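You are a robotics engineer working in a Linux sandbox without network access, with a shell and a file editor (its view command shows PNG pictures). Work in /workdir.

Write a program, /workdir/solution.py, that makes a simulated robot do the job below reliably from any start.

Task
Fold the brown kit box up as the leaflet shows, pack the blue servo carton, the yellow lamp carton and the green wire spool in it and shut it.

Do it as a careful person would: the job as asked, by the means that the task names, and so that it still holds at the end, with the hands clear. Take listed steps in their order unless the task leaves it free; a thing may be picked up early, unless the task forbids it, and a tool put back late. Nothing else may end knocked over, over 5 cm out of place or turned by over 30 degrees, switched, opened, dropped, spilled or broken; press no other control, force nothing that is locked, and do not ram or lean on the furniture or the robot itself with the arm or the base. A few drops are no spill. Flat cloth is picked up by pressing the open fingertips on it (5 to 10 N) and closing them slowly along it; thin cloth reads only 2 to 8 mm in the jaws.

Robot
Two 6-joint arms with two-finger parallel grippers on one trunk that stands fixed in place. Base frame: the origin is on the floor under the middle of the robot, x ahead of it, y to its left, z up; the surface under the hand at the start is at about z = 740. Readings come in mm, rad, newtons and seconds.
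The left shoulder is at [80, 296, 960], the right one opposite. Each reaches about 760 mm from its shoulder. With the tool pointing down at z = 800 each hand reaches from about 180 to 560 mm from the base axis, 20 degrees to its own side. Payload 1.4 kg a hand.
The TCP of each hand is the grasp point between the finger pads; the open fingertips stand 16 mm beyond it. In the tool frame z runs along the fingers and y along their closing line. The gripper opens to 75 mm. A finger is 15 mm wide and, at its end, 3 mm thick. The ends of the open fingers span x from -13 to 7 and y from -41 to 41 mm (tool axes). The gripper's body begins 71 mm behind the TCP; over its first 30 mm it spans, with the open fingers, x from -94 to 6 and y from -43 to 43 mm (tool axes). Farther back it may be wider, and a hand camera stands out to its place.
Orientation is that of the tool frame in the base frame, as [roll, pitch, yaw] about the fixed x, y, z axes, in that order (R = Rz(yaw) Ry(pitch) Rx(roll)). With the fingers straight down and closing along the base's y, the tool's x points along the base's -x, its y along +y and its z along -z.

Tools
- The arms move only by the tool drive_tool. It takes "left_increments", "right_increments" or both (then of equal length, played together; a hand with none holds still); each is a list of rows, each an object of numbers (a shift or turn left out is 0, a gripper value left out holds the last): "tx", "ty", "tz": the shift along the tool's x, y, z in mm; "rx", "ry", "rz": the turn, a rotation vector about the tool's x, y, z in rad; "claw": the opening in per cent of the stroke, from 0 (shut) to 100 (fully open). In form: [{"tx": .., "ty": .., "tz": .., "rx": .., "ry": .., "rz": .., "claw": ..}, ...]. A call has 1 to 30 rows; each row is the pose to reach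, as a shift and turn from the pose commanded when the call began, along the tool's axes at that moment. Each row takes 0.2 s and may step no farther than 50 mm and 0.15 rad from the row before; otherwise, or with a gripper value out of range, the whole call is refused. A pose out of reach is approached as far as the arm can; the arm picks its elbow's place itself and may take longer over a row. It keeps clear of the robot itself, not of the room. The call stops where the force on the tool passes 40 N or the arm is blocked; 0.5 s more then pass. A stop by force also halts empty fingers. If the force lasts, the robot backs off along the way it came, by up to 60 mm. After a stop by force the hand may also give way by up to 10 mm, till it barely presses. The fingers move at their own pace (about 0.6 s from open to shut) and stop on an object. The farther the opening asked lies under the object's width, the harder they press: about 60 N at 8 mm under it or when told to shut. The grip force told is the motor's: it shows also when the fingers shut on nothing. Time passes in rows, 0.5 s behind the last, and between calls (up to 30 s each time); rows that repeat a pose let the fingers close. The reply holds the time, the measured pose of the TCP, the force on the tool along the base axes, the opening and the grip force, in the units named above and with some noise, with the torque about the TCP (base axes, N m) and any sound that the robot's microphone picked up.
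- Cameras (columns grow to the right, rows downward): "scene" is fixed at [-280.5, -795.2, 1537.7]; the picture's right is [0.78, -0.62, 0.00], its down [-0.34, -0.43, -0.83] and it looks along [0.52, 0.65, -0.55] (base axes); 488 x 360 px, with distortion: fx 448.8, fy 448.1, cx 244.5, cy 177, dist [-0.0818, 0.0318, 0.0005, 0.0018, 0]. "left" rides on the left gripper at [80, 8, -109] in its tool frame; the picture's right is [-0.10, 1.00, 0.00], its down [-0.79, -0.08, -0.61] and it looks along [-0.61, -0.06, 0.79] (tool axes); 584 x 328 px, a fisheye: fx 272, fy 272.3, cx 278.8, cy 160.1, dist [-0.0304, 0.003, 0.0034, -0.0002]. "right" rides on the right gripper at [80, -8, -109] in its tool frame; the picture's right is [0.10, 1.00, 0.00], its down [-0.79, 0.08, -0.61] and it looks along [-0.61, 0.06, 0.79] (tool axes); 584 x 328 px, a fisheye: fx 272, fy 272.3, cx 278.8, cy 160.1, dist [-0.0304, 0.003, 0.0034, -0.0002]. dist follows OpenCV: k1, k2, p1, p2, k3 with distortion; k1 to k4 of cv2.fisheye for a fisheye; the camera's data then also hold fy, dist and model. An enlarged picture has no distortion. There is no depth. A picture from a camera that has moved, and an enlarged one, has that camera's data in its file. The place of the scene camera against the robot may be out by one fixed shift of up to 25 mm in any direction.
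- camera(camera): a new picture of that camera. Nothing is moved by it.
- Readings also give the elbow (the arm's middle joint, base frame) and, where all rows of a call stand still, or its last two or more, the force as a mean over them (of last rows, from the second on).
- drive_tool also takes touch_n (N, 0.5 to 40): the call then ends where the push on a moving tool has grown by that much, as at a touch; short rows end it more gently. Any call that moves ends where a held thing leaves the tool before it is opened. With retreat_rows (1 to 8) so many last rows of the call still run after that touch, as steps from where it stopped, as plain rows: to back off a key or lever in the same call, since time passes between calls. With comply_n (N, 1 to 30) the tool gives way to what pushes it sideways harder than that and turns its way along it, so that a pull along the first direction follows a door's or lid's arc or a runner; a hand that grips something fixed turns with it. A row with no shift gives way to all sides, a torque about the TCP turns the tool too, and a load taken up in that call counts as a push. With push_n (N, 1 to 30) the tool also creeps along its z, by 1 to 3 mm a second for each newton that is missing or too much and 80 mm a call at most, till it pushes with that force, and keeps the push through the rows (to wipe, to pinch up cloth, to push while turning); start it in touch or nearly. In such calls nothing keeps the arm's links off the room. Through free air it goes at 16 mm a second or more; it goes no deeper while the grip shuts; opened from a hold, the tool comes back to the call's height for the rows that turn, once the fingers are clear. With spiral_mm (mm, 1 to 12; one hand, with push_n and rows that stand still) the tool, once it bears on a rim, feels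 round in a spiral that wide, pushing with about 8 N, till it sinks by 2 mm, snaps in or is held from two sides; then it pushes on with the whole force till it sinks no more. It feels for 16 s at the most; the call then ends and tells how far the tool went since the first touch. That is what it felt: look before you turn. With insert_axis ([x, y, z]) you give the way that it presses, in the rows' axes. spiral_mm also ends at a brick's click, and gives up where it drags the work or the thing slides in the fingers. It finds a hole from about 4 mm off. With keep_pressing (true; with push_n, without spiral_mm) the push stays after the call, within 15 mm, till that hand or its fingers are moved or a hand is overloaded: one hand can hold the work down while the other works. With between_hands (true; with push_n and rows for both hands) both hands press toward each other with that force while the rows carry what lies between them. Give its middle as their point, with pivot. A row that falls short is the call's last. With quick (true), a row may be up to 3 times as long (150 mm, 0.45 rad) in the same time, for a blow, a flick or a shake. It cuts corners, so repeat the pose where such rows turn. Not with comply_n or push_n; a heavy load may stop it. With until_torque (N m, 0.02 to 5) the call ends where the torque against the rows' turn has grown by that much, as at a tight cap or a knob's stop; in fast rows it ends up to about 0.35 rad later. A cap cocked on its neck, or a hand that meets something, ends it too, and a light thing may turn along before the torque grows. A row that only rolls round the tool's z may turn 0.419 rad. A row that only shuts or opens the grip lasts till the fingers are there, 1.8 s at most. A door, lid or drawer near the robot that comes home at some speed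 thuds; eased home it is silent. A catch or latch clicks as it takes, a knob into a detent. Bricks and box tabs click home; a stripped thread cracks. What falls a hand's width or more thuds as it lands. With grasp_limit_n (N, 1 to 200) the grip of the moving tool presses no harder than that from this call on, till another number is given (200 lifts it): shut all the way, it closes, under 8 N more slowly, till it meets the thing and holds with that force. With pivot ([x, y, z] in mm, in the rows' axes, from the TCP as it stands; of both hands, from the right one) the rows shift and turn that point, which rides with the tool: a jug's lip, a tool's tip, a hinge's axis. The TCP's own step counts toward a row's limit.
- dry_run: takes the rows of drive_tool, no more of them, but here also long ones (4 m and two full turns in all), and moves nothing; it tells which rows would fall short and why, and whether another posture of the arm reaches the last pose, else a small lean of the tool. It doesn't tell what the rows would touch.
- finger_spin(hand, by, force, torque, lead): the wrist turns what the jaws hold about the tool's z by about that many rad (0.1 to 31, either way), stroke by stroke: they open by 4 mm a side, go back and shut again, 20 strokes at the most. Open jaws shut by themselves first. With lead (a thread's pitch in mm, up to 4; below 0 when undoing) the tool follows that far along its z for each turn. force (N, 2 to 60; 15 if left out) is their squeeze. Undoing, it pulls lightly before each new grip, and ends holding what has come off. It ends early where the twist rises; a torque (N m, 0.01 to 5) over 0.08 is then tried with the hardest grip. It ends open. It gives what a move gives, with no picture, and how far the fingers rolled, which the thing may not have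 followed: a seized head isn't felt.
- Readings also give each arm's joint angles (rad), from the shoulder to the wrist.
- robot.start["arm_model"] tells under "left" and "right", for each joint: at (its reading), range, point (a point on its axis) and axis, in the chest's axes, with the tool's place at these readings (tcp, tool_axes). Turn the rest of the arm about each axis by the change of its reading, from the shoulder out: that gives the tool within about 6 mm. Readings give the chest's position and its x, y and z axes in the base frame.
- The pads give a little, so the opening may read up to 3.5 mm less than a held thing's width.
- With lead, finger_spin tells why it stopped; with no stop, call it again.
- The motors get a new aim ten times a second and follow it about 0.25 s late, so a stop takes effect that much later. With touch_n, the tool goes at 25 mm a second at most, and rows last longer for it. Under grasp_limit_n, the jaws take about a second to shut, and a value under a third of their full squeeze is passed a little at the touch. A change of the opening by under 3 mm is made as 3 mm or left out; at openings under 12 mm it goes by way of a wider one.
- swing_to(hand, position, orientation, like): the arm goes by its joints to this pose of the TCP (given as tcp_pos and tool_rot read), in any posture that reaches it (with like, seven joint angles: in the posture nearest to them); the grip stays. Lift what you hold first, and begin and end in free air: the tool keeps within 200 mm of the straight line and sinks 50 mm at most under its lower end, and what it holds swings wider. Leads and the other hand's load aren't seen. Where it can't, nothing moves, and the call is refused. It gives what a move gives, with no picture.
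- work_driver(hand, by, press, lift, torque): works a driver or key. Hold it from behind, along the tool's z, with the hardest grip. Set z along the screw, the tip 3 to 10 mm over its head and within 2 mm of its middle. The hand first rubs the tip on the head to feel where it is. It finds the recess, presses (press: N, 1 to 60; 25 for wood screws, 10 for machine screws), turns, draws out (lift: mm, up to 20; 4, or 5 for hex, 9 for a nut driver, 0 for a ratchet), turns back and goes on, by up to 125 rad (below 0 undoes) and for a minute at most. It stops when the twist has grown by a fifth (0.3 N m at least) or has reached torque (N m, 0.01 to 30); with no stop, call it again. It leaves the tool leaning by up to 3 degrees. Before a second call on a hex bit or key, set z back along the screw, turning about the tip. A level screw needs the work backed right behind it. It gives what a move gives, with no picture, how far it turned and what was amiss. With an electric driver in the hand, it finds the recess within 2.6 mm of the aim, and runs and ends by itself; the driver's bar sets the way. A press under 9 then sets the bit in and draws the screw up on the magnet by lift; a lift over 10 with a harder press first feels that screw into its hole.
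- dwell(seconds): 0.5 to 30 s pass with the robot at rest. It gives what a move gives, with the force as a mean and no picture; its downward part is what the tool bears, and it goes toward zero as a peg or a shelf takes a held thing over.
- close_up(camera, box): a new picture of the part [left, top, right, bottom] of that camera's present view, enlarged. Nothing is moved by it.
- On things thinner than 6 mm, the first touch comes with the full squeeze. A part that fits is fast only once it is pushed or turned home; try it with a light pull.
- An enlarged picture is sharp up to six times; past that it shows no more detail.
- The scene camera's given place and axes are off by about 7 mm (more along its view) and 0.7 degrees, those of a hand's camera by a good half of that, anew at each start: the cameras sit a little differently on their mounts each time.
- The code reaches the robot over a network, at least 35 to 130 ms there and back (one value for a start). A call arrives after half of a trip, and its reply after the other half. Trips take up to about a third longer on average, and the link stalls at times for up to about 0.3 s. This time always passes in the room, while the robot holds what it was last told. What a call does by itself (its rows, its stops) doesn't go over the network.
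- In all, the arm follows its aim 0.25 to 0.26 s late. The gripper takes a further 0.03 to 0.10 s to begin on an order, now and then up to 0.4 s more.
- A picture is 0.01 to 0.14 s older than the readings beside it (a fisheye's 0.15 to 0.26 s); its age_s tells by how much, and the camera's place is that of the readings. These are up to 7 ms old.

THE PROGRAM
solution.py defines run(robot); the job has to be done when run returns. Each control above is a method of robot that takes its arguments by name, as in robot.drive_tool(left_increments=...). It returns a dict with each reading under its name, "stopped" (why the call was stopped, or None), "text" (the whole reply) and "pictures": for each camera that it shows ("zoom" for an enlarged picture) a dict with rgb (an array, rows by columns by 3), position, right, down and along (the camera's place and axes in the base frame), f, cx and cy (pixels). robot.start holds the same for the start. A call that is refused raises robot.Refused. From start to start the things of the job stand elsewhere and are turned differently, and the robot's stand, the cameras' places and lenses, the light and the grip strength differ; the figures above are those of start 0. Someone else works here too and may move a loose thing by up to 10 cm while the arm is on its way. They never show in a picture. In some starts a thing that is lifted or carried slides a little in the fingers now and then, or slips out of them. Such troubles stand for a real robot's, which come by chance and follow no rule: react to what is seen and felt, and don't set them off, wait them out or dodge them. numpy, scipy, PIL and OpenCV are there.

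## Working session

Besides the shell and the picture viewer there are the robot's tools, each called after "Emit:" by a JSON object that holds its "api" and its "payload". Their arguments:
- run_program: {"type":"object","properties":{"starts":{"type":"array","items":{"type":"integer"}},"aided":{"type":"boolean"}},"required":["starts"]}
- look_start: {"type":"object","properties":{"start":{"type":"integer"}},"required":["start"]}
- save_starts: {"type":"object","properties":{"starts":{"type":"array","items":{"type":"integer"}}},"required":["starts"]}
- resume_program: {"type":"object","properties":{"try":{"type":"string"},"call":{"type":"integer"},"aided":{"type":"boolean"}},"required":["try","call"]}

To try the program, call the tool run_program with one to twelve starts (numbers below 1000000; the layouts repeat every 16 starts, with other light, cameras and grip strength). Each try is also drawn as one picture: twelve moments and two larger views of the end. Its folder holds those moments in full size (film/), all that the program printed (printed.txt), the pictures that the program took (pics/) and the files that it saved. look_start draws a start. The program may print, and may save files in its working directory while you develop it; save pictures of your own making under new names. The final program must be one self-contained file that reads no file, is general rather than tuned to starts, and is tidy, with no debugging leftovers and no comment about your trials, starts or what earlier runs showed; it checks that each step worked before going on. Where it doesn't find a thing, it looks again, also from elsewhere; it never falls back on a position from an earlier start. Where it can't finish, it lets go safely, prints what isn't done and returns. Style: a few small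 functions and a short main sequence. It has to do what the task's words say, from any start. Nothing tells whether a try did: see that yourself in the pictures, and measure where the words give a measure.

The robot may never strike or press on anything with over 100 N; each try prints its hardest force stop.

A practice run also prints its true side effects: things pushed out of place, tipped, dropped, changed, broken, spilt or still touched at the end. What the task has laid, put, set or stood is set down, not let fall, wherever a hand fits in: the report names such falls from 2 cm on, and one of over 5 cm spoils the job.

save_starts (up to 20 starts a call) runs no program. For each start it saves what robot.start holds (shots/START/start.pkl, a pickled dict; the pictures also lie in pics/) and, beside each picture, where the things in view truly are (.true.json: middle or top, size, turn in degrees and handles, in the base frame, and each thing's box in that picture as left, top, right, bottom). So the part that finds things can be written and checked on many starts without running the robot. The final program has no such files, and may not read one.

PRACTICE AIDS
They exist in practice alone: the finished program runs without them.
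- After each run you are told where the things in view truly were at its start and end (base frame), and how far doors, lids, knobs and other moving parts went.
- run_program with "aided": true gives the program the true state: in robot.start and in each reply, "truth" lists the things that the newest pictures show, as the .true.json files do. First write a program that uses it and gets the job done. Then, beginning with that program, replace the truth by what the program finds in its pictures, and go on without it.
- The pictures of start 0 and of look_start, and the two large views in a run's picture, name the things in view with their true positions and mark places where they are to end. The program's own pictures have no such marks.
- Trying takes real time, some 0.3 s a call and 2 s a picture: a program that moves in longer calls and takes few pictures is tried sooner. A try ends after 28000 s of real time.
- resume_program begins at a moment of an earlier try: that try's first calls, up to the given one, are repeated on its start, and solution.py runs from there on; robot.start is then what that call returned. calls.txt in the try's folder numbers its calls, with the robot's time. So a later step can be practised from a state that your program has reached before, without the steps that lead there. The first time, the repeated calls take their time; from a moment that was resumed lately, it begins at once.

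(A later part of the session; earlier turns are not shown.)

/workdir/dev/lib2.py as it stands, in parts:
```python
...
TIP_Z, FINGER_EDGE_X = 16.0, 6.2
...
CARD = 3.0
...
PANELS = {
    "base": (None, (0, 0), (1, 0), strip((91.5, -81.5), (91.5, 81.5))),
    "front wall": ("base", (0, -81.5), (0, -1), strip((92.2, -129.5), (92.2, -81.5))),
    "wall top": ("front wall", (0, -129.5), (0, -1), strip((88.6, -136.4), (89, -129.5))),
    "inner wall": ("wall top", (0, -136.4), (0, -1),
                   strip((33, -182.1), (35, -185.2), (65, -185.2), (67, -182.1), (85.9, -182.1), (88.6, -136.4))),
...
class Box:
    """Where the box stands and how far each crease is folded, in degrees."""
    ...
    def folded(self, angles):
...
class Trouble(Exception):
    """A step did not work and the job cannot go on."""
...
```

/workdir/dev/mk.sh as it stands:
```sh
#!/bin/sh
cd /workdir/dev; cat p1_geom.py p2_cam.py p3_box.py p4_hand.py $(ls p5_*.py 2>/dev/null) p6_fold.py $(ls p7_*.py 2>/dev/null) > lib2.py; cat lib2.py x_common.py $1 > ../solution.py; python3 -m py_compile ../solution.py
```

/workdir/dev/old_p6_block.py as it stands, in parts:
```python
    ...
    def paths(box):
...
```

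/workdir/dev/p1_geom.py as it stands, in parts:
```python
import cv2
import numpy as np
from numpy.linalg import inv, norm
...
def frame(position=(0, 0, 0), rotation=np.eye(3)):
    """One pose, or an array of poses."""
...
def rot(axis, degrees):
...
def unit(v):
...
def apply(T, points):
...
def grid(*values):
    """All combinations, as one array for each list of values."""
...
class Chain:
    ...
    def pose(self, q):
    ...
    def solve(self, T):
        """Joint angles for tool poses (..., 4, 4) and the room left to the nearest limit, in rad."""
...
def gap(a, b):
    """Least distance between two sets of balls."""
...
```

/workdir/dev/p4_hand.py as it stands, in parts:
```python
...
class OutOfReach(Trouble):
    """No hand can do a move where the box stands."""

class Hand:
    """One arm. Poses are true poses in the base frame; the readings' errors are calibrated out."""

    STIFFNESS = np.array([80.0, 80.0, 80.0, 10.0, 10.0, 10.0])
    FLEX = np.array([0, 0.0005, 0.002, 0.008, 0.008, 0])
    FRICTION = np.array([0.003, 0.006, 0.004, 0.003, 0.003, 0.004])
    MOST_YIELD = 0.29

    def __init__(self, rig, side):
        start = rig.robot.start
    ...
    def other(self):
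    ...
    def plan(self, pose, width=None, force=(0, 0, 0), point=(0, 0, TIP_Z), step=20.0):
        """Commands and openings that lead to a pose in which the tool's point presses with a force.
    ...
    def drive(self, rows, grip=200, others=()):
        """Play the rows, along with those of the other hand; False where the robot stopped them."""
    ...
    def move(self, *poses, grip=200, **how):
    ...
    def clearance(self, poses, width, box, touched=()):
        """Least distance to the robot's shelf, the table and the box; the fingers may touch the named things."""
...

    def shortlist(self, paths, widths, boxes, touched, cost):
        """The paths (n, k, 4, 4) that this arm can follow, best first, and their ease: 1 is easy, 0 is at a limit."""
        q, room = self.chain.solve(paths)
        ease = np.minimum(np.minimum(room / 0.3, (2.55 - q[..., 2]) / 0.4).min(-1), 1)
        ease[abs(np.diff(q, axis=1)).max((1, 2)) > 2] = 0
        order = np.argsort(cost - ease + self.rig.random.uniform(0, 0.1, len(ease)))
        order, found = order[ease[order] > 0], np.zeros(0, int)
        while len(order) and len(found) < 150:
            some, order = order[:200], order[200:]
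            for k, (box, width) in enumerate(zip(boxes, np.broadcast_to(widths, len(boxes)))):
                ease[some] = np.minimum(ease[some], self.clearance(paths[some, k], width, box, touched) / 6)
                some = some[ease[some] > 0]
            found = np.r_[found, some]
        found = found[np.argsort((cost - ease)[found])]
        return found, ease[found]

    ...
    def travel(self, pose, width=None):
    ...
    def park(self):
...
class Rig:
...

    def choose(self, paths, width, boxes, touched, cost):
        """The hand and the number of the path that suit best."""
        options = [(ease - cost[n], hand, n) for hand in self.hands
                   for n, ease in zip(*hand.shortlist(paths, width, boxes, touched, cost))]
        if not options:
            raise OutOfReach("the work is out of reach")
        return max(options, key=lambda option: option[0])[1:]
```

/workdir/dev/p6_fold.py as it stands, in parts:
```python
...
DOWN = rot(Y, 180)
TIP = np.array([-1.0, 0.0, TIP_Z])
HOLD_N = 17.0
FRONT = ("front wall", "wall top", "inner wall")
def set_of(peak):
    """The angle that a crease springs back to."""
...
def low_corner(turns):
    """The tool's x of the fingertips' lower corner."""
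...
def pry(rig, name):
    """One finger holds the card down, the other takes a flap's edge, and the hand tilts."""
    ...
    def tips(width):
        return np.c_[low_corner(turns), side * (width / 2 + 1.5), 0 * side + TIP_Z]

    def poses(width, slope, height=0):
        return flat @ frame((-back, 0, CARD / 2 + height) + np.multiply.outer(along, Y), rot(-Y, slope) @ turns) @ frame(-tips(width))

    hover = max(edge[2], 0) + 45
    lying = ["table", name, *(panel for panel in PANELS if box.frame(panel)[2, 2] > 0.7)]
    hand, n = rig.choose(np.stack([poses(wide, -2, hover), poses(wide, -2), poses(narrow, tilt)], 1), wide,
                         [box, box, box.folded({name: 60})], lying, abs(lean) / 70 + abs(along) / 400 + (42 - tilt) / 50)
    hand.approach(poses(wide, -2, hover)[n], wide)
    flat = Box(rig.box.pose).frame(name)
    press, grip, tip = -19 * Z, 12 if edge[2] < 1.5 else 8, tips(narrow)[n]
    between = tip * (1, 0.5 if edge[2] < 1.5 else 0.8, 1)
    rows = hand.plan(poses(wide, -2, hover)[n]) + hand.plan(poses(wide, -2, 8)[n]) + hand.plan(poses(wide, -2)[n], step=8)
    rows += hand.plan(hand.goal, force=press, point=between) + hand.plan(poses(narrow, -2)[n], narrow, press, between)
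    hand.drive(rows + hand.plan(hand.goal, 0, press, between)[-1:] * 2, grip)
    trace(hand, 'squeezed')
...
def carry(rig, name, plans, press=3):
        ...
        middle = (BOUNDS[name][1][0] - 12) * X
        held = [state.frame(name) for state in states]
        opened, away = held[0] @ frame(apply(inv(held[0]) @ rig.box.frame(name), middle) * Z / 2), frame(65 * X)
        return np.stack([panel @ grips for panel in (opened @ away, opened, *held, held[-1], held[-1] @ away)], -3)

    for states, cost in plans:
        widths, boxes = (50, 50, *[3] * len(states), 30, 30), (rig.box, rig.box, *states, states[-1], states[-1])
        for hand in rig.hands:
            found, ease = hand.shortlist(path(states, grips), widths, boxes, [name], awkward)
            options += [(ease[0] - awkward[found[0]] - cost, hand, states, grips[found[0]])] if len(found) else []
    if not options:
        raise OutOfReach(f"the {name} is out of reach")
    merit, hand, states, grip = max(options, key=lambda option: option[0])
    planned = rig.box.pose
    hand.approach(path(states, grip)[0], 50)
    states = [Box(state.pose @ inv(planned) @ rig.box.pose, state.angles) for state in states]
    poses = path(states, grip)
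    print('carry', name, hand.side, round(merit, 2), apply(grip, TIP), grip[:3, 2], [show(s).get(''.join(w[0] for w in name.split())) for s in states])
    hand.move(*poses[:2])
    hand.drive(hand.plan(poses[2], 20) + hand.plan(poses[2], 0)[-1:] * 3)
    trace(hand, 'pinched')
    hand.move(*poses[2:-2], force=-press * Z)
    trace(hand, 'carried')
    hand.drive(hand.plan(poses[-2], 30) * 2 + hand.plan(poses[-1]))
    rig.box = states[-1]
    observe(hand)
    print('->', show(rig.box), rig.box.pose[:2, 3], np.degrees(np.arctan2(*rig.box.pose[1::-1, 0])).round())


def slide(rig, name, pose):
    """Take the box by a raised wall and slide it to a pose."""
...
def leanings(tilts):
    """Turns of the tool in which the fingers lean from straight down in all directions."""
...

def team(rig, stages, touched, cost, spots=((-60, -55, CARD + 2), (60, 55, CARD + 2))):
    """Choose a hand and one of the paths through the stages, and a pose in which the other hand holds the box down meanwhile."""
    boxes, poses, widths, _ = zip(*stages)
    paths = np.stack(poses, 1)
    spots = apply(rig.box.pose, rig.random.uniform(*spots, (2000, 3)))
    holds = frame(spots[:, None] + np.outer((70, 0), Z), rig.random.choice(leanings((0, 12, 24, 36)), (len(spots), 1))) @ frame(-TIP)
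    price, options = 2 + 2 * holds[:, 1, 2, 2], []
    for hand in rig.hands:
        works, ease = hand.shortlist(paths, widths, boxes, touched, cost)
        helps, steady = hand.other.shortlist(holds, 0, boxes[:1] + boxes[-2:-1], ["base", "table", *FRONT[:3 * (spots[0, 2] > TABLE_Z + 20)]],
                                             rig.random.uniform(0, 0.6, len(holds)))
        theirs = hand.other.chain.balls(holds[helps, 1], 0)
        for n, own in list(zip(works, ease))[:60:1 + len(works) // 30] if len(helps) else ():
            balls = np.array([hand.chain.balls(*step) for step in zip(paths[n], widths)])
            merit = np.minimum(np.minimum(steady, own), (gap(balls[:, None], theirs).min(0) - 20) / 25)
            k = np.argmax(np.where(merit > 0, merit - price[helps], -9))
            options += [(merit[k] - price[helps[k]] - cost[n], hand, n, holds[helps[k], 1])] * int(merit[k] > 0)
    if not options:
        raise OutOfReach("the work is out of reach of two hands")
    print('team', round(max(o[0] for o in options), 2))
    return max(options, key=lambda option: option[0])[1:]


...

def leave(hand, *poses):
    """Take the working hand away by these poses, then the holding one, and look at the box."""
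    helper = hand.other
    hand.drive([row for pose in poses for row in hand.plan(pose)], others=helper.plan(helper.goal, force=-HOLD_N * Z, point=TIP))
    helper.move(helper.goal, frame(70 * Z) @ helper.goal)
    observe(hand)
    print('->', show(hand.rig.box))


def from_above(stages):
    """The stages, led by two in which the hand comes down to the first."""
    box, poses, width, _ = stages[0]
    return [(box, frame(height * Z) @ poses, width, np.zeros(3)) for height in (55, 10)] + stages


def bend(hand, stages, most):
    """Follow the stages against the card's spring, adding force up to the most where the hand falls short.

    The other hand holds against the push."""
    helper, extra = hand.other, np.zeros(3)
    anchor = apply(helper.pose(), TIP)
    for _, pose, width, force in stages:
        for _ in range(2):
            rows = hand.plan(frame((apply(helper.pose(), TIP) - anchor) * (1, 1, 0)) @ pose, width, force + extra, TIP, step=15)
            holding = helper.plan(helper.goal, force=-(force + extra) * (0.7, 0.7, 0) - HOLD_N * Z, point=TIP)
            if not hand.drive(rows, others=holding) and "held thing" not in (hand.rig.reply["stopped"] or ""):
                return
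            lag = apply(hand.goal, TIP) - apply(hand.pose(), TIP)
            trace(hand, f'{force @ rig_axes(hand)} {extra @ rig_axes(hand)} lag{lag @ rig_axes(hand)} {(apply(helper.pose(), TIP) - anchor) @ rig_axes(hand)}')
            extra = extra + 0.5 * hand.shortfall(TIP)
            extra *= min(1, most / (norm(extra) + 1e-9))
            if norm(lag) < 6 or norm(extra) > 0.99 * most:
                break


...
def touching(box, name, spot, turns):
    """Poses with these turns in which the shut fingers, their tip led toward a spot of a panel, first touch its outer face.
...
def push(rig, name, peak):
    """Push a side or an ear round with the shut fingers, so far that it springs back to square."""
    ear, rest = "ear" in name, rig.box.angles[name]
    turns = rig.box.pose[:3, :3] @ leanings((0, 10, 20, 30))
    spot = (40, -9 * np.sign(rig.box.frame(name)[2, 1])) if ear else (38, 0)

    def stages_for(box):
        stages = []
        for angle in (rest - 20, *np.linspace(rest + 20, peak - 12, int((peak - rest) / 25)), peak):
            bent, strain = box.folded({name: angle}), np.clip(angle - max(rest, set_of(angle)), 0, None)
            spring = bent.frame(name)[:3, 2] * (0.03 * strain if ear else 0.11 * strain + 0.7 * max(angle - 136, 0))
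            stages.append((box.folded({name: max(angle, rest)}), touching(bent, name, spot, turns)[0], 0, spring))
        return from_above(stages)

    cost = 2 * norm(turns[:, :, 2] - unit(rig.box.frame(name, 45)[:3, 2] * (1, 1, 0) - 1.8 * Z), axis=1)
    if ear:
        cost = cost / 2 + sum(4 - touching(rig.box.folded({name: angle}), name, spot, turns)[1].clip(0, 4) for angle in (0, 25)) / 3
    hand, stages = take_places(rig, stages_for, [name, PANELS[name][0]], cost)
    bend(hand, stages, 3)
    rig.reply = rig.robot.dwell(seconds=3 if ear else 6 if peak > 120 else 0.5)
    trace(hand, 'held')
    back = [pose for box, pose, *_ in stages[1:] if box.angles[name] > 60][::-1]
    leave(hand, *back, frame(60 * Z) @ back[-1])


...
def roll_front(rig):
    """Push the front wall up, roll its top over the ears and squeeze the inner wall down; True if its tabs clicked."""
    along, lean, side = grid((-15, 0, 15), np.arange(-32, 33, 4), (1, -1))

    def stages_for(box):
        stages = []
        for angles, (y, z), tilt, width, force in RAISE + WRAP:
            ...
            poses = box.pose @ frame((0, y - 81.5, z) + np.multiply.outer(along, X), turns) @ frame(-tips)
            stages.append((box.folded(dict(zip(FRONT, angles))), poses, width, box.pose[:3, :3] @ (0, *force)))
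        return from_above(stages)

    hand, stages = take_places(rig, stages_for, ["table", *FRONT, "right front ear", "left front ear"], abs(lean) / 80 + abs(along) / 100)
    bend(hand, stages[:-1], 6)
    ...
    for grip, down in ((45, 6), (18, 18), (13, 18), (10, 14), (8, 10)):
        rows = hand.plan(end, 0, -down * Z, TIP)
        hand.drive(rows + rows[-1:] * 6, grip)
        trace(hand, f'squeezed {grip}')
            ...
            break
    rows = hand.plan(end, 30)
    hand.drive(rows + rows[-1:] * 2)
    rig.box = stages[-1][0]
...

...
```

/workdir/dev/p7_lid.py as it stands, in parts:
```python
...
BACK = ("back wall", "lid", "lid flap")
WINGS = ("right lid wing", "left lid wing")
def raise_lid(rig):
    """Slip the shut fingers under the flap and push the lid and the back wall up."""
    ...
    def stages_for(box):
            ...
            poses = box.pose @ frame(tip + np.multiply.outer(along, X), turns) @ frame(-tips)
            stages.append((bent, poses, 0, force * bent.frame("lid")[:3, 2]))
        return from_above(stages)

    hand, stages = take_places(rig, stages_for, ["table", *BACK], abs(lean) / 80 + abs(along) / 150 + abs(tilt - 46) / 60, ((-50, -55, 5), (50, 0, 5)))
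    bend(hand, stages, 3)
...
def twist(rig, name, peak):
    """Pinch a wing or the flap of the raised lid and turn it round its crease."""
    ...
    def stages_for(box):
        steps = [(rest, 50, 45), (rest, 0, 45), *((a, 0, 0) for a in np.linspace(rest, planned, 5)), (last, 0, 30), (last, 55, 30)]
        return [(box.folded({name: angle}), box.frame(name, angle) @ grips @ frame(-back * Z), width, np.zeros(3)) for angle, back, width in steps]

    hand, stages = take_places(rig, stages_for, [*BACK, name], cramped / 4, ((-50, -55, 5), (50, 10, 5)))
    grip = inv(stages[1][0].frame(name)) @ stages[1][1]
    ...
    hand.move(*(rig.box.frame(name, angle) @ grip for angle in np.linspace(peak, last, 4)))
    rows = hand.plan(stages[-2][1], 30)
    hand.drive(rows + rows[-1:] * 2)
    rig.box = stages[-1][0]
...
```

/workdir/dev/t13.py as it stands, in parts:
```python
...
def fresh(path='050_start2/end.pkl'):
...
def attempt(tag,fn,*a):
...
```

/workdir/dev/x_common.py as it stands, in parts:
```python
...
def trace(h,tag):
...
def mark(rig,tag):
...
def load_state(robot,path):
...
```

```bash
cd /workdir/dev
python3 - <<'E'
s=open('p6_fold.py').read()
a=s.index('def team('); b=s.index('def leave(')
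s=s[:a]+'''def holding(rig, low=(-60, -55), high=(60, 55)):
    """The work of a hand that holds the base down somewhere in this part of it."""
    spots = np.c_[rig.random.uniform(low, high, (2000, 2)), np.full(2000, CARD)]
    holds = frame(spots, rig.random.choice(leanings((0, 12, 24, 36)), len(spots))) @ frame(-TIP)

    def stages_for(box):
        return [Stage(box, box.pose @ frame(height * Z) @ holds) for height in (70, 2)]

    return Work(stages_for, ["base", "table"], 2 + 2 * holds[:, 2, 2] + rig.random.uniform(0, 0.3, len(spots)))


def team(rig, box, work, hold):
    """The best way to share out two pieces of work: its merit, the hand that does the first, and the number of each path."""
    stages, holds, options = work.stages_for(box), hold.stages_for(box), []
    holds[1] = holds[1]._replace(box=stages[-2].box)
    for hand in rig.hands:
        works, ease = hand.shortlist(stages, work.touched, work.cost)
        helps, steady = hand.other.shortlist(holds, hold.touched, hold.cost) if len(works) else ((), ())
        if not len(helps):
            continue
        theirs = np.concatenate([hand.other.chain.balls(stage.pose[helps], stage.width) for stage in holds[1::3]], 1)
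        for n, own in list(zip(works, ease))[:60:1 + len(works) // 30]:
            balls = np.array([hand.chain.balls(stage.pose[n], stage.width) for stage in stages])
            merit = np.minimum(np.minimum(steady, own), (gap(balls[:, None], theirs).min(0) - 20) / 25)
            k = np.argmax(np.where(merit > 0, merit - hold.cost[helps], -9))
            options += [(merit[k] - hold.cost[helps[k]] - work.cost[n], hand, n, helps[k])] * int(merit[k] > 0)
    if not options:
        raise OutOfReach("the work is out of reach of two hands")
    print('team', round(max(o[0] for o in options), 2))
    return max(options, key=lambda option: option[0])


def take_places(rig, work, hold):
    """One hand holds the box down and the other goes to its first stage; gives that hand and both paths as the box now stands."""
    _, hand, n, k = team(rig, rig.box, work, hold)
    helper, first, (above, on, *_) = hand.other, work.path(rig.box, n)[0], hold.path(rig.box, k)
    if gap(hand.chain.balls(hand.goal, hand.width), helper.chain.balls(np.array([above.pose, on.pose]), 0)).min() < 40:
        hand.park()
    helper.travel(above.pose, 0)
    helper.drive(helper.plan(frame(12 * Z) @ on.pose) + helper.plan(frame(-2 * Z) @ on.pose, step=8)
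                 + helper.plan(helper.goal, force=-HOLD_N * Z, point=TIP))
    print('hold', helper.side, apply(inv(rig.box.pose) @ helper.pose(), (6, 0, TIP_Z)), (inv(rig.box.pose) @ helper.pose())[:3, 2].round(2).tolist())
    hand.travel(first.pose, first.width)
    observe(hand)
    first, *stages = work.path(rig.box, n)
    hand.move(first.pose)
    print('work', hand.side, (inv(rig.box.pose) @ stages[0].pose)[:3, [0, 2, 3]].T.round(2).tolist())
    return hand, stages, hold.path(rig.box, k)[2:]


'''+s[b:]
s=s.replace('''    box, poses, width, _ = stages[0]
    return [(box, frame(height * Z) @ poses, width, np.zeros(3)) for height in (55, 10)] + stages''','''    box, poses, width, _ = stages[0]
    return [Stage(box, frame(height * Z) @ poses, width) for height in (55, 10)] + stages''')
s=s.replace('''def bend(hand, stages, most):
    """Follow the stages against the card's spring, adding force up to the most where the hand falls short.

    The other hand holds against the push."""''','''def bend(hand, stages, most, down=HOLD_N):
    """Follow the stages against the card's spring, adding force up to the most where the hand falls short.

    The other hand presses down and holds against the push."""''').replace("(0.7, 0.7, 0) - HOLD_N * Z","(0.7, 0.7, 0) - down * Z")
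s=s.replace('''    turns = rig.box.pose[:3, :3] @ leanings((0, 10, 20, 30))
    spot = (40, -9 * np.sign(rig.box.frame(name)[2, 1])) if ear else (38, 0)
''','''    turns, upright = leanings((0, 10, 20, 30)), Box(np.eye(4), rig.box.angles)
    spot = (40, -9 * np.sign(upright.frame(name)[2, 1])) if ear else (38, 0)
''').replace("stages.append((box.folded({name: max(angle, rest)}), touching(bent, name, spot, turns)[0], 0, spring))","stages.append(Stage(box.folded({name: max(angle, rest)}), touching(bent, name, spot, box.pose[:3, :3] @ turns)[0], 0, spring))")
s=s.replace("unit(rig.box.frame(name, 45)[:3, 2]","unit(upright.frame(name, 45)[:3, 2]").replace("touching(rig.box.folded({name: angle}), name, spot, turns)[1]","touching(upright.folded({name: angle}), name, spot, turns)[1]")
s=s.replace("hand, stages = take_places(rig, stages_for, [name, PANELS[name][0]], cost)","hand, stages, _ = take_places(rig, Work(stages_for, [name, PANELS[name][0]], cost), holding(rig))")
s=s.replace("stages.append((box.folded(dict(zip(FRONT, angles))), poses, width, box.pose[:3, :3] @ (0, *force)))","stages.append(Stage(box.folded(dict(zip(FRONT, angles))), poses, width, box.pose[:3, :3] @ (0, *force)))")
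s=s.replace('''    hand, stages = take_places(rig, stages_for, ["table", *FRONT, "right front ear", "left front ear"], abs(lean) / 80 + abs(along) / 100)''','''    work = Work(stages_for, ["table", *FRONT, "right front ear", "left front ear"], abs(lean) / 80 + abs(along) / 100)
    hand, stages, _ = take_places(rig, work, holding(rig))''')
s=s.replace('''    hand, n = rig.choose(np.stack([poses(wide, -2, hover), poses(wide, -2), poses(narrow, tilt)], 1), wide,
                         [box, box, box.folded({name: 60})], lying, abs(lean) / 70 + abs(along) / 400 + (42 - tilt) / 50)''','''    stages = [Stage(box, poses(wide, -2, hover), wide), Stage(box, poses(wide, -2), wide), Stage(box.folded({name: 60}), poses(narrow, tilt), wide)]
    hand, n = rig.choose(stages, lying, abs(lean) / 70 + abs(along) / 400 + (42 - tilt) / 50)''')
s=s.replace("hand.shortlist(path(states, grips), widths, boxes, [name], awkward)","hand.shortlist([*map(Stage, boxes, np.swapaxes(path(states, grips), 0, 1), widths)], [name], awkward)")
s=s.replace("hand.drive(hand.plan(poses[-2], 30) * 2 + hand.plan(poses[-1]))","hand.drive(linger(hand.plan(poses[-2], 30), 2) + hand.plan(poses[-1]))")
s=s.replace('''        rows = hand.plan(end, 0, -down * Z, TIP)
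        hand.drive(rows + rows[-1:] * 6, grip)''','''        hand.drive(linger(hand.plan(end, 0, -down * Z, TIP), 6), grip)''').replace('''    rows = hand.plan(end, 30)
    hand.drive(rows + rows[-1:] * 2)''','''    hand.drive(linger(hand.plan(end, 30), 2))''')
open('p6_fold.py','w').write(s)

s=open('p4_hand.py').read()
s=s.replace('''class Hand:
''','''class Stage(NamedTuple):
    """A moment in a hand's work: the box's state, the tool's pose or a choice of poses, its opening and its push."""
    box: Box
    pose: np.ndarray
    width: float = 0
    force: np.ndarray = np.zeros(3)


class Work(NamedTuple):
    """A choice of paths for a hand: their stages for a given box, what the fingers may touch, and each path's cost."""
    stages_for: Callable
    touched: list
    cost: np.ndarray

    def path(self, box, n):
        return [stage._replace(pose=stage.pose[n]) for stage in self.stages_for(box)]


def linger(rows, count):
    return rows + rows[-1:] * count


class Hand:
''')
s=s.replace('''    def shortlist(self, paths, widths, boxes, touched, cost):
        """The paths (n, k, 4, 4) that this arm can follow, best first, and their ease: 1 is easy, 0 is at a limit."""
        q, room = self.chain.solve(paths)''','''    def shortlist(self, stages, touched, cost):
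        """The paths through the stages that this arm can follow, best first, and their ease: 1 is easy, 0 is at a limit."""
        q, room = self.chain.solve(np.stack([stage.pose for stage in stages], 1))''').replace('''            for k, (box, width) in enumerate(zip(boxes, np.broadcast_to(widths, len(boxes)))):
                ease[some] = np.minimum(ease[some], self.clearance(paths[some, k], width, box, touched) / 6)''','''            for box, poses, width, _ in stages:
                ease[some] = np.minimum(ease[some], self.clearance(poses[some], width, box, touched) / 6)''')
s=s.replace("def choose(self, paths, width, boxes, touched, cost):","def choose(self, stages, touched, cost):").replace("hand.shortlist(paths, width, boxes, touched, cost))]","hand.shortlist(stages, touched, cost))]")
open('p4_hand.py','w').write(s)
s=open('p1_geom.py').read()
s=s.replace("import cv2\n","from typing import Callable, NamedTuple\n\nimport cv2\n")
open('p1_geom.py','w').write(s)

s=open('p7_lid.py').read()
s=s.replace('stages.append((bent, poses, 0,','stages.append(Stage(bent, poses, 0,')
s=s.replace('''    hand, stages = take_places(rig, stages_for, ["table", *BACK], abs(lean) / 80 + abs(along) / 150 + abs(tilt - 46) / 60, ((-50, -55, 5), (50, 0, 5)))''','''    work = Work(stages_for, ["table", *BACK], abs(lean) / 80 + abs(along) / 150 + abs(tilt - 46) / 60)
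    hand, stages, _ = take_places(rig, work, holding(rig, (-50, -55), (50, 0)))''')
s=s.replace("return [(box.folded({name: angle}), box.frame(name, angle) @ grips @ frame(-back * Z), width, np.zeros(3)) for","return [Stage(box.folded({name: angle}), box.frame(name, angle) @ grips @ frame(-back * Z), width) for")
s=s.replace("hand, stages = take_places(rig, stages_for, [*BACK, name], cramped / 4, ((-50, -55, 5), (50, 10, 5)))","hand, stages, _ = take_places(rig, Work(stages_for, [*BACK, name], cramped / 4), holding(rig, (-50, -55), (50, 10)))")
s=s.replace('''    rows = hand.plan(stages[-2][1], 30)
    hand.drive(rows + rows[-1:] * 2)''','''    hand.drive(linger(hand.plan(stages[-2].pose, 30), 2))''')
s+='''

def lowering():
    """The work of the hand behind the lid: one finger pushes it over near its hinge, the other comes to rest on the back wall."""
    along, lean, side = grid((-30, 0, 30), np.arange(-30, 31, 5), (1, -1))

    def stages_for(box):
        wall, lid, stages = box.angles["back wall"], box.angles["lid"], []
        for angles, off, tilt, width, force in (((wall, lid), 45, 58, 10, 0), ((wall, lid), 12, 58, 10, 0), ((wall / 2 + 45, lid + 8), 0, 55, 20, 1.5),
                                                ((90, lid + 16), 0, 50, 36, 3.5), ((90, lid / 2 + 36), 0, 47, 38, 4.5),
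                                                ((90, 52), 0, 45, 38, 5), ((90, 62), 0, 45, 38, 5.5)):
            bent = box.folded(dict(zip(BACK, angles)))
            turns = rot(X, -tilt) @ rot(Y, lean) @ rot(Z, 90 + 90 * side) @ DOWN
            tips = np.c_[low_corner(turns), side * (width / 2 + 1.5), 0 * side + TIP_Z]
            tip = apply(inv(box.pose) @ bent.frame("lid"), (30, 0, -CARD / 2)) + off * Y
            poses = box.pose @ frame(tip + np.multiply.outer(along, X), turns) @ frame(-tips)
            stages.append(Stage(bent, poses, width, force * bent.frame("lid")[:3, 2]))
        return stages

    return Work(stages_for, BACK, abs(lean) / 60 + abs(along) / 150)


def tucking():
    """The work of the hand in front: it holds the front wall down, then leads the flap in behind it and presses the lid home."""
    along, tilt, lean, side = grid((-30, 0, 30), (30, 38, 46), np.arange(-35, 36, 7), (1, -1))
    turns = rot(X, tilt) @ rot(Y, lean) @ rot(Z, 90 + 90 * side) @ DOWN
    corner = frame(-np.c_[low_corner(turns), 0 * side, 0 * side + TIP_Z])

    def stages_for(box):
        flap = box.angles["lid flap"]
        closing, shut = (box.folded({"back wall": 90, "lid": lid, "lid flap": angle}) for lid, angle in ((62, flap), (90, 90)))

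        def stage(state, tip, force=(0, 0, 0)):
            return Stage(state, box.pose @ frame(np.add(tip, np.multiply.outer(along, X)), turns) @ corner, 0, box.pose[:3, :3] @ force)

        stages = [stage(box, (0, -78, 121)), stage(closing, (0, -78, 53)), stage(closing, (0, -115, 70)), stage(closing, (0, -112, 125))]
        for lid, angle, off in ((62, flap, 12), (64, flap + 12, 0), (66, flap / 2 + 58, 0), (68, 104, 0), (74, 104, 0), (79, 103, 0)):
            bent = closing.folded({"lid": lid, "lid flap": angle})
            panel = inv(box.pose) @ bent.frame("lid flap")
            stages.append(stage(bent, apply(panel, (24, 0, -2.5 - off)), -0.17 * (angle - flap) * (inv(box.pose) @ bent.frame("lid"))[:3, 0]))
        return stages + [stage(bent, (0, -90, 70)), stage(bent, (0, -85, 100)), stage(bent, (0, -55, 95)), stage(shut, (0, -58, 51), -6 * Z)]

    return Work(stages_for, [*FRONT, "lid", "lid flap"], abs(lean) / 70 + abs(along) / 150 + abs(tilt - 38) / 50)


def shut_lid(rig):
    """Push the lid over till its wings are inside, tuck the flap in and press the lid home."""
    hand, stages, tuck = take_places(rig, lowering(), tucking())
    bend(hand, stages, 3)
    rig.tuck=tuck; rig.worker=hand.side; mark(rig,'lowered')
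    helper = hand.other
    helper.move(helper.goal, *(stage.pose for stage in tuck[:2]))
    trace(helper,'off')
    bend(helper, tuck[2:-4], 4, 6)
    hand.drive(hand.plan(hand.goal, force=rig.box.pose[:3, :3] @ (0, -3, -9), point=TIP), others=helper.plan(tuck[-4].pose))
    trace(helper,'released')
    helper.move(*(stage.pose for stage in tuck[-3:-1]))
    trace(helper,'over')
    helper.drive(linger(helper.plan(tuck[-1].pose, force=tuck[-1].force, point=TIP, step=8), 10))
    trace(helper,'pressed')
    rig.box = tuck[-1].box
    leave(hand, hand.goal, hand.goal @ frame(-60 * Z))
'''
open('p7_lid.py','w').write(s)
E
cat > x20.py <<'E'
def wing(rig,name):
    for _ in range(4):
        if rig.box.angles[name]>=83: return
        for peak in (156,125,100,0):
            if set_of(peak)<rig.box.angles[name]+8 and peak<150: raise OutOfReach('no gain')
            try: twist(rig,name,peak); break
            except OutOfReach: print('cannot',peak)
def main(robot):
    rig=load_state(robot,'050_start2/end.pkl')
    for n in ('right back ear','left back ear'): push(rig,n,170)
    mark(rig,'ears')
    while rig.box.angles['lid flap']<14: pry(rig,'lid flap')
    mark(rig,'flap_pried')
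    raise_lid(rig); mark(rig,'raised')
    if rig.box.angles['back wall']<30: return
    slide(rig,'right side',frame((450,-30,740),rot(Z,120)))
    wing(rig,'left lid wing'); mark(rig,'lwing')
    slide(rig,'right side',frame((410,-20,740),rot(Z,175)))
    slide(rig,'left side',frame((400,0,740),rot(Z,228)))
    wing(rig,'right lid wing'); mark(rig,'rwing')
    twist(rig,'lid flap',105); mark(rig,'flap')
    slide(rig,'left side',frame((410,-10,740),rot(Z,180))); mark(rig,'ready')
    shut_lid(rig)
E
./mk.sh x20.py; cat > t17.py <<'E'
from t13 import *
S.mark=lambda *a:None
rig=fresh(); attempt('ear',push,rig,'right back ear',170)
rig.box=rig.box.folded({'lid flap':25,'back wall':47,'lid':13})
attempt('slide',slide,rig,'right side',frame((450,-30,740),rot(Z,120)))
attempt('lw',wing,rig,WINGS[1])
attempt('slide',slide,rig,'right side',frame((410,-20,740),rot(Z,175)))
attempt('slide',slide,rig,'left side',frame((400,0,740),rot(Z,228)))
attempt('rw',wing,rig,WINGS[0])
attempt('flap',twist,rig,'lid flap',105)
attempt('slide',slide,rig,'left side',frame((410,-10,740),rot(Z,180)))
attempt('shut',shut_lid,rig)
E
OMP_NUM_THREADS=1 python3 t17.py | cut -c1-170 | grep -v '^->'
```

```text
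== ear
team 0.35
hold left [ 67.4 -91.1 -68.5] [-0.13, 0.0, -0.99]
work right [[0.87, -0.47, 0.17], [-0.0, -0.34, -0.94], [59.01, 105.57, 42.73]]
   cpu 3.9
== slide
carry right side right 0.82 [ 10.1 -18.1   0. ] [-1.  -0.3  0. ] [89, 89, 89, 89, 89]
   cpu 0.3
== lw
team -0.4
hold left [121.3  10.3 -62.6] [-0.14, 0.05, -0.99]
work right [[0.84, 0.27, 0.47], [0.55, -0.42, -0.73], [-121.74, 170.36, 133.7]]
   cpu 2.4
== slide
carry right side right 0.79 [17.8 -7.   0. ] [-1.  -0.3  0. ] [89, 89, 89, 89, 89]
   cpu 0.3
== slide
carry left side left 0.58 [13.6 29.8  0. ] [-0.8 -0.6  0. ] [89, 89, 89, 89, 89]
   cpu 0.3
== rw
cannot 156
cannot 125
team 0.92
hold left [-12.5 -75.3 -43.9] [-0.05, -0.1, -0.99]
work right [[0.65, -0.38, -0.66], [-0.76, -0.32, -0.56], [112.42, 178.99, 148.62]]
cannot 156
cannot 125
TROUBLE no gain
   cpu 4.6
== flap
team 0.66
hold left [ -41.7 -111.5  -46. ] [0.18, 0.14, -0.97]
work right [[0.9, -0.04, -0.44], [-0.44, -0.08, -0.89], [38.48, 193.41, 197.08]]
   cpu 0.9
== slide
carry left side left 0.71 [10.5 20.3  0. ] [-0.8 -0.6  0. ] [89, 89, 89, 89, 89]
   cpu 0.3
== shut
team 1.0
hold left [  34.3 -122.   -13.7] [0.06, 0.41, -0.91]
work right [[1.0, -0.0, 0.0], [-0.0, -0.85, -0.53], [1.0, 159.89, 65.17]]
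   cpu 1.9
```

```bash
cd /workdir/dev; cat > t18.py <<'E'
from t13 import *
def diag(rig,box,work,hold):
    stages, holds = work.stages_for(box), hold.stages_for(box)
    holds[1] = holds[1]._replace(box=stages[-2].box)
    for hand in rig.hands:
        paths=np.stack([s.pose for s in stages],1)
        q,room=hand.chain.solve(paths); ok=(room>0)&(q[...,2]<2.55); jump=abs(np.diff(q,axis=1)).max((1,2))<=2
        g=np.where(ok.all(1)&jump)[0]
        cl=np.stack([hand.clearance(s.pose[g],s.width,s.box,work.touched) for s in stages],1) if len(g) else np.zeros((0,1))
        works,ease=hand.shortlist(stages,work.touched,work.cost); helps,steady=hand.other.shortlist(holds,hold.touched,hold.cost)
        print(hand.side,'ik',ok.sum(0),len(g),'clear',(cl>0).sum(0),'works',len(works),ease[:3],work.cost[works[:3]],'helps',len(helps),steady[:3])
        if len(works) and len(helps):
            theirs = np.concatenate([hand.other.chain.balls(stage.pose[helps], stage.width) for stage in holds[1::3]], 1)
            for n in works[:3]:
                balls = np.array([hand.chain.balls(stage.pose[n], stage.width) for stage in stages]); G=gap(balls[:, None], theirs); print('   gap',G[:,G.min(0).argmax()].round())
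    raise S.Trouble('diag')
if __name__=='__main__':
  S.team=diag
  rig=fresh()
  for p in ((400,0,228),(400,40,235),(440,0,228)):
    rig.box=Box(frame((*p[:2],740),rot(Z,p[2])),{**rig.box.angles,'lid flap':25,'back wall':47,'lid':13,'left lid wing':85,'right lid wing':50})
    attempt('rw',twist,rig,'right lid wing',156)
E
OMP_NUM_THREADS=1 python3 t18.py | cut -c1-220
```

```text
== rw
left ik [213 243 243 337 361 344 276 358 335] 209 clear [148 167 167 105  99 168 134  91 112] works 91 [1. 1. 1.] [0.2 0.2 0.2] helps 152 [1. 1. 1.]
   gap [-16. -36. -36. -54. -57. -46. -44. -58. -56.]
   gap [-23. -40. -40. -58. -55. -49. -41. -56. -55.]
   gap [-13. -34. -34. -56. -49. -43. -56. -53. -40.]
right ik [ 316  367  367  594 1129  522    0 1062 1029] 0 clear [0] works 0 [] [] helps 169 [1. 1. 1.]
TROUBLE diag
   cpu 1.1
== rw
left ik [220 241 241 337 356 339 279 355 329] 218 clear [186 187 187 134 128 187 159 117 141] works 117 [1. 1. 1.] [0.1 0.2 0.2] helps 257 [1. 1. 1.]
   gap [-35. -48. -48. -57. -52. -54. -27. -52. -56.]
   gap [-33. -39. -39. -53. -52. -44. -39. -54. -49.]
   gap [-38. -46. -46. -55. -51. -55. -24. -55. -52.]
right ik [ 308  381  381  523 1026  164    0  897  927] 0 clear [0] works 0 [] [] helps 172 [1. 1. 1.]
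TROUBLE diag
   cpu 0.9
== rw
left ik [200 225 225 306 331 305 226 327 306] 192 clear [140 142 142  76  68 142 110  60  87] works 60 [1. 1. 1.] [0.3 0.3 0.4] helps 233 [1. 1. 1.]
   gap [-27. -30. -30. -55. -55. -48. -55. -54. -51.]
   gap [ -8. -33. -33. -55. -57. -48. -40. -53. -53.]
   gap [-39. -45. -45. -55. -56. -48. -29. -50. -55.]
right ik [ 352  420  420  537 1092  141    0  950  987] 0 clear [0] works 0 [] [] helps 155 [1. 1. 1.]
TROUBLE diag
   cpu 0.6
```

```bash
cd /workdir/dev; sed -i "s/    slide(rig,'right side',frame((410,-20,740),rot(Z,175)))/    pass/; s/slide(rig,'left side',frame((400,0,740),rot(Z,228)))/slide(rig,'right side',frame((450,30,740),rot(Z,60)))/; s/slide(rig,'left side',frame((410,-10,740),rot(Z,180))); mark(rig,'ready')/slide(rig,'right side',frame((430,0,740),rot(Z,120))); slide(rig,'right side',frame((410,-10,740),rot(Z,170))); mark(rig,'ready')/" x20.py; ./mk.sh x20.py; cp ../solution.py /tmp/sol_scan.py; cat > t21.py <<'E'
from t13 import *
import io,contextlib
rig=fresh(); T=S.team
class Got(Exception): pass
def grab(rig,work,hold): raise Got(work,hold)
S.take_places=grab
def job(f,*a):
    try: f(rig,*a)
    except Got as g: return g.args
base={**rig.box.angles,'lid flap':25,'back wall':47,'lid':13}; J=[]
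for a0,p in ((0,100),(50,156),(0,156)):
    rig.box=Box(rig.box.pose,{**base,'left lid wing':a0}); J.append((job(twist,'left lid wing',p),dict(rig.box.angles)))
def m(j,x,y,yaw):
    with contextlib.redirect_stdout(io.StringIO()):
        try: return '%d'%np.clip(5*(T(rig,Box(frame((x,y,740),rot(Z,yaw)),j[1]),*j[0])[0]+1),0,9)
        except S.Trouble: return '.'
for x in (370,420,470):
  for y in (-100,0,100):
    print('%4d %4d'%(x,y),' '.join('%3d:'%yaw+''.join(m(j,x,y,yaw) for j in J) for yaw in (60,75,90,105,120,135,150)),flush=True)
E
(OMP_NUM_THREADS=1 python3 t21.py > t21.out 2>&1 &) ; sleep 3; echo started
```

```text
started
```

Emit:
{"api": "resume_program", "payload": {"try": "050_start2", "call": 514, "aided": true}}

```text
start 2: the program ran to its end; ended at 1049 s after 81 calls; force stops 0; side effects: none; picture: runs/052_start2/film.png
truly, at the start (base frame, mm): brown kit box middle [414.0, -106.0, 741.0], turned -162.0 degrees; blue servo carton middle [397.0, 198.0, 751.0], turned -97.0 degrees; brown kit box inside top [414.0, -108.0, 743.0], turned -162.0 degrees; yellow lamp carton middle [583.0, 174.0, 750.0], turned 151.0 degrees; green wire spool middle [484.0, 276.0, 751.0], turned 77.0 degrees; brown kit box right front ear middle [271.0, -38.0, 741.0], turned to -0.0 degrees (shut 90.0, open 0.0); brown kit box right side middle [303.0, -141.0, 741.0], turned to 0.0 degrees (shut 90.0, open 0.0); brown kit box front wall middle [382.0, -5.0, 741.0], turned to -0.0 degrees (shut 90.0, open 0.0); brown kit box wall top middle [374.0, 21.0, 741.0], turned to -0.0 degrees (shut 90.0, open 0.0); brown kit box inner wall middle [366.0, 47.0, 741.0], turned to 0.0 degrees (shut 90.0, open 0.0); brown kit box right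 back ear middle [335.0, -241.0, 741.0], turned to 0.0 degrees (shut 90.0, open 0.0); brown kit box back wall middle [446.0, -207.0, 741.0], turned to -0.0 degrees (shut 90.0, open 0.0); brown kit box left front ear middle [492.0, 31.0, 741.0], turned to -0.0 degrees (shut 90.0, open 0.0); brown kit box left side middle [524.0, -71.0, 741.0], turned to 0.0 degrees (shut 90.0, open 0.0); brown kit box right lid wing middle [376.0, -338.0, 741.0], turned to 0.0 degrees (shut 90.0, open 0.0); brown kit box left back ear middle [556.0, -172.0, 741.0], turned to 0.0 degrees (shut 90.0, open 0.0)
truly, at the end (base frame, mm): brown kit box middle [424.0, -43.0, 741.0], turned 179.0 degrees; blue servo carton middle [397.0, 198.0, 751.0], turned -97.0 degrees; brown kit box inside top [424.0, -45.0, 743.0], turned 179.0 degrees; yellow lamp carton middle [583.0, 174.0, 750.0], turned 151.0 degrees; green wire spool middle [484.0, 276.0, 751.0], turned 77.0 degrees; brown kit box wall top middle [425.0, 35.0, 790.0], turned to 88.1 degrees (shut 90.0, open 0.0); brown kit box left side middle [516.0, -44.0, 766.0], turned to 89.1 degrees (shut 90.0, open 0.0); brown kit box inner wall middle [425.0, 31.0, 766.0], turned to 91.1 degrees (shut 90.0, open 0.0); brown kit box front wall middle [425.0, 39.0, 766.0], turned to 89.4 degrees (shut 90.0, open 0.0); brown kit box left back ear middle [488.0, -122.0, 766.0], turned to 90.0 degrees (shut 90.0, open 0.0); brown kit box lid flap middle [422.0, -233.0, 902.0], turned to 32.5 degrees (shut 90.0, open 0.0); brown kit box right side middle [332.0, -42.0, 766.0], turned to 89.1 degrees (shut 90.0, open 0.0); brown kit box right back ear middle [358.0, -116.0, 766.0], turned to 99.6 degrees (shut 90.0, open 0.0); brown kit box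 lid middle [422.0, -204.0, 813.0], turned to 63.3 degrees (shut 90.0, open 0.0); brown kit box back wall middle [422.0, -149.0, 742.0], turned to 2.4 degrees (shut 90.0, open 0.0); brown kit box right lid wing middle [316.0, -204.0, 816.0], turned to 0.3 degrees (shut 90.0, open 0.0)
truly, parts that move: brown kit box right front ear turns from 90 (shut) to 0 (open) degrees: -0 at the start, -0 to 89.6 on the way, 89.6 at the end; brown kit box right side turns from 90 (shut) to 0 (open) degrees: 0 at the start, 0 to 89.1 on the way, 89.1 at the end; brown kit box front wall turns from 90 (shut) to 0 (open) degrees: -0 at the start, -0 to 89.4 on the way, 89.4 at the end; brown kit box wall top turns from 90 (shut) to 0 (open) degrees: -0 at the start, -0 to 88.1 on the way, 88.1 at the end; brown kit box inner wall turns from 90 (shut) to 0 (open) degrees: 0 at the start, 0 to 91.1 on the way, 91.1 at the end; brown kit box right back ear turns from 90 (shut) to 0 (open) degrees: 0 at the start, 0 to 171.7 on the way, 99.6 at the end; brown kit box back wall turns from 90 (shut) to 0 (open) degrees: -0 at the start, -0.1 to 13.8 on the way, 2.4 at the end; brown kit box left front ear turns from 90 (shut) to 0 (open) degrees: -0 at the start, -0 to 89.6 on the way, 89.6 at the end
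, 'lbe': 84}
team 0.32
hold left [ 30.5 -45.4   3.5] [-0.21, 0.35, -0.91]
work right [[0.98, 0.03, 0.17], [0.17, -0.3, -0.94], [-60.48, 106.79, 42.72]]
   [0. 0. 0.] [0. 0. 0.] lag[-0.  -2.6  0.8] [ 0. -0.  0.]   
   [0. 0. 0.] [ 0.  -0.2  0. ] lag[-0.7 -1.4  0.6] [0.2 0.4 0.2]   
   [-0.1 -0.6 -0. ] [-0.  -0.4  0.1] lag[0.7 0.7 0.8] [0.7 1.2 0.3]   lbe96
   [-0.9 -1.1 -0. ] [ 0.  -0.3  0.2] lag[ 7.3 -3.   0.8] [1.2 1.6 0.3]   lbe96
   [-0.9 -1.1 -0. ] [ 0.5 -0.6  0.2] lag[ 6.6 -3.   0.9] [1.3 1.4 0. ]   lbe96
   [-2.  -0.8 -0. ] [ 1.  -0.9  0.2] lag[ 11.8 -13.    1. ] [0.7 0.3 0.2]   lbe103
   [-2.2 -0.4 -0. ] [ 1.8 -2.4 -0.2] lag[ 0.7 10.1 -6.2] [0.4 0.1 0.3]   lbe151
   [-2.2 -0.4 -0. ] [ 1.8 -1.6 -0.8] lag[ 2.3  9.  -5.7] [0.  0.1 0.3]   lbe153
   held   lbe153
-> {'fw': 89, 'wt': 88, 'iw': 91, 'rs': 89, 'rfe': 90, 'rbe': 100, 'ls': 89, 'lfe': 90, 'lbe': 91}
MARK ears 972.0
   squeezed w67  
   tilted w27  lf6
pry lid flap right along 0.0 lean 0 side 1 tilt 42 -> {'fw': 89, 'wt': 88, 'iw': 91, 'lf': 6, 'rs': 89, 'rfe': 90, 'rbe': 100, 'ls': 89, 'lfe': 90, 'lbe': 90}
   squeezed w67  
   tilted w48  lf67
pry lid flap right along 0.0 lean 0 side 1 tilt 42 -> {'fw': 89, 'wt': 88, 'iw': 91, 'lf': 33, 'rs': 89, 'rfe': 90, 'rbe': 100, 'ls': 89, 'lfe': 90, 'lbe': 90}
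MARK flap_pried 1011.6
team 0.53
hold left [-37.5 -13.5   3.5] [-0.21, 0.35, -0.91]
work right [[0.98, -0.12, -0.12], [-0.17, -0.71, -0.68], [-3.13, 354.08, 33.17]]
   [0. 0. 0.] [0. 0. 0.] lag[-1.4 -1.1  1.5] [ 1.7  1.3 -0.1]   
   [0. 0. 0.] [-0.1 -0.1  0.1] lag[-1.4 -0.4  0.9] [1.2 1.1 0.1]   
   [0. 0. 0.] [-0.3 -0.2  0.2] lag[ 0.7  0.  -0. ] [1.1 1.1 0.3]   
   [-0.  -0.1  0.5] [-0.2 -0.1  0.2] lag[-0.4 -4.  -0.3] [1.  1.1 0.2]   l2 lf42
   [-0.  -0.3  0.6] [-0.4 -0.8 -0.2] lag[ 1.4 -2.   0.6] [1.6 1.5 0. ]   bw11 l10 lf40
   [-0.  -0.7  0.7] [-0.3 -1.1 -0.2] lag[ 3.6 -4.3 -5.9] [1.4 1.6 0.1]   bw9 l40
   [-0.  -0.7  0.7] [-0.4 -2.4 -1.6] lag[ 0.9  2.7 -2.8] [1.3 1.6 0. ]   bw12 l38
   [-0.  -1.2  0.5] [-0.3 -2.1 -1.9] lag[-1.9  3.9  1.5] [1.  1.7 0. ]   bw12 l62
   [-0.  -1.7 -0.1] [-0.2 -1.1 -1.2] lag[-1.6  2.   0.1] [0.9 1.7 0.1]   bw14 l92
   [-0.  -2.  -0.9] [-0.2 -0.6 -1. ] lag[-3.6  1.8  2.5] [ 1.1  1.7 -0. ]   bw12 l112
   [-0.  -2.4 -1.8] [-0.3 -0.  -0.4] lag[-3.8  1.4  3.4] [ 1.3  1.5 -0.1]   bw10 l123
   held   bw10 l123
-> {'fw': 89, 'wt': 88, 'iw': 91, 'bw': 2, 'l': 63, 'lf': 32, 'rs': 89, 'rfe': 90, 'rbe': 100, 'ls': 89, 'lfe': 90, 'lbe': 90}
MARK raised 1048.0
MARK end 1049.3
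```

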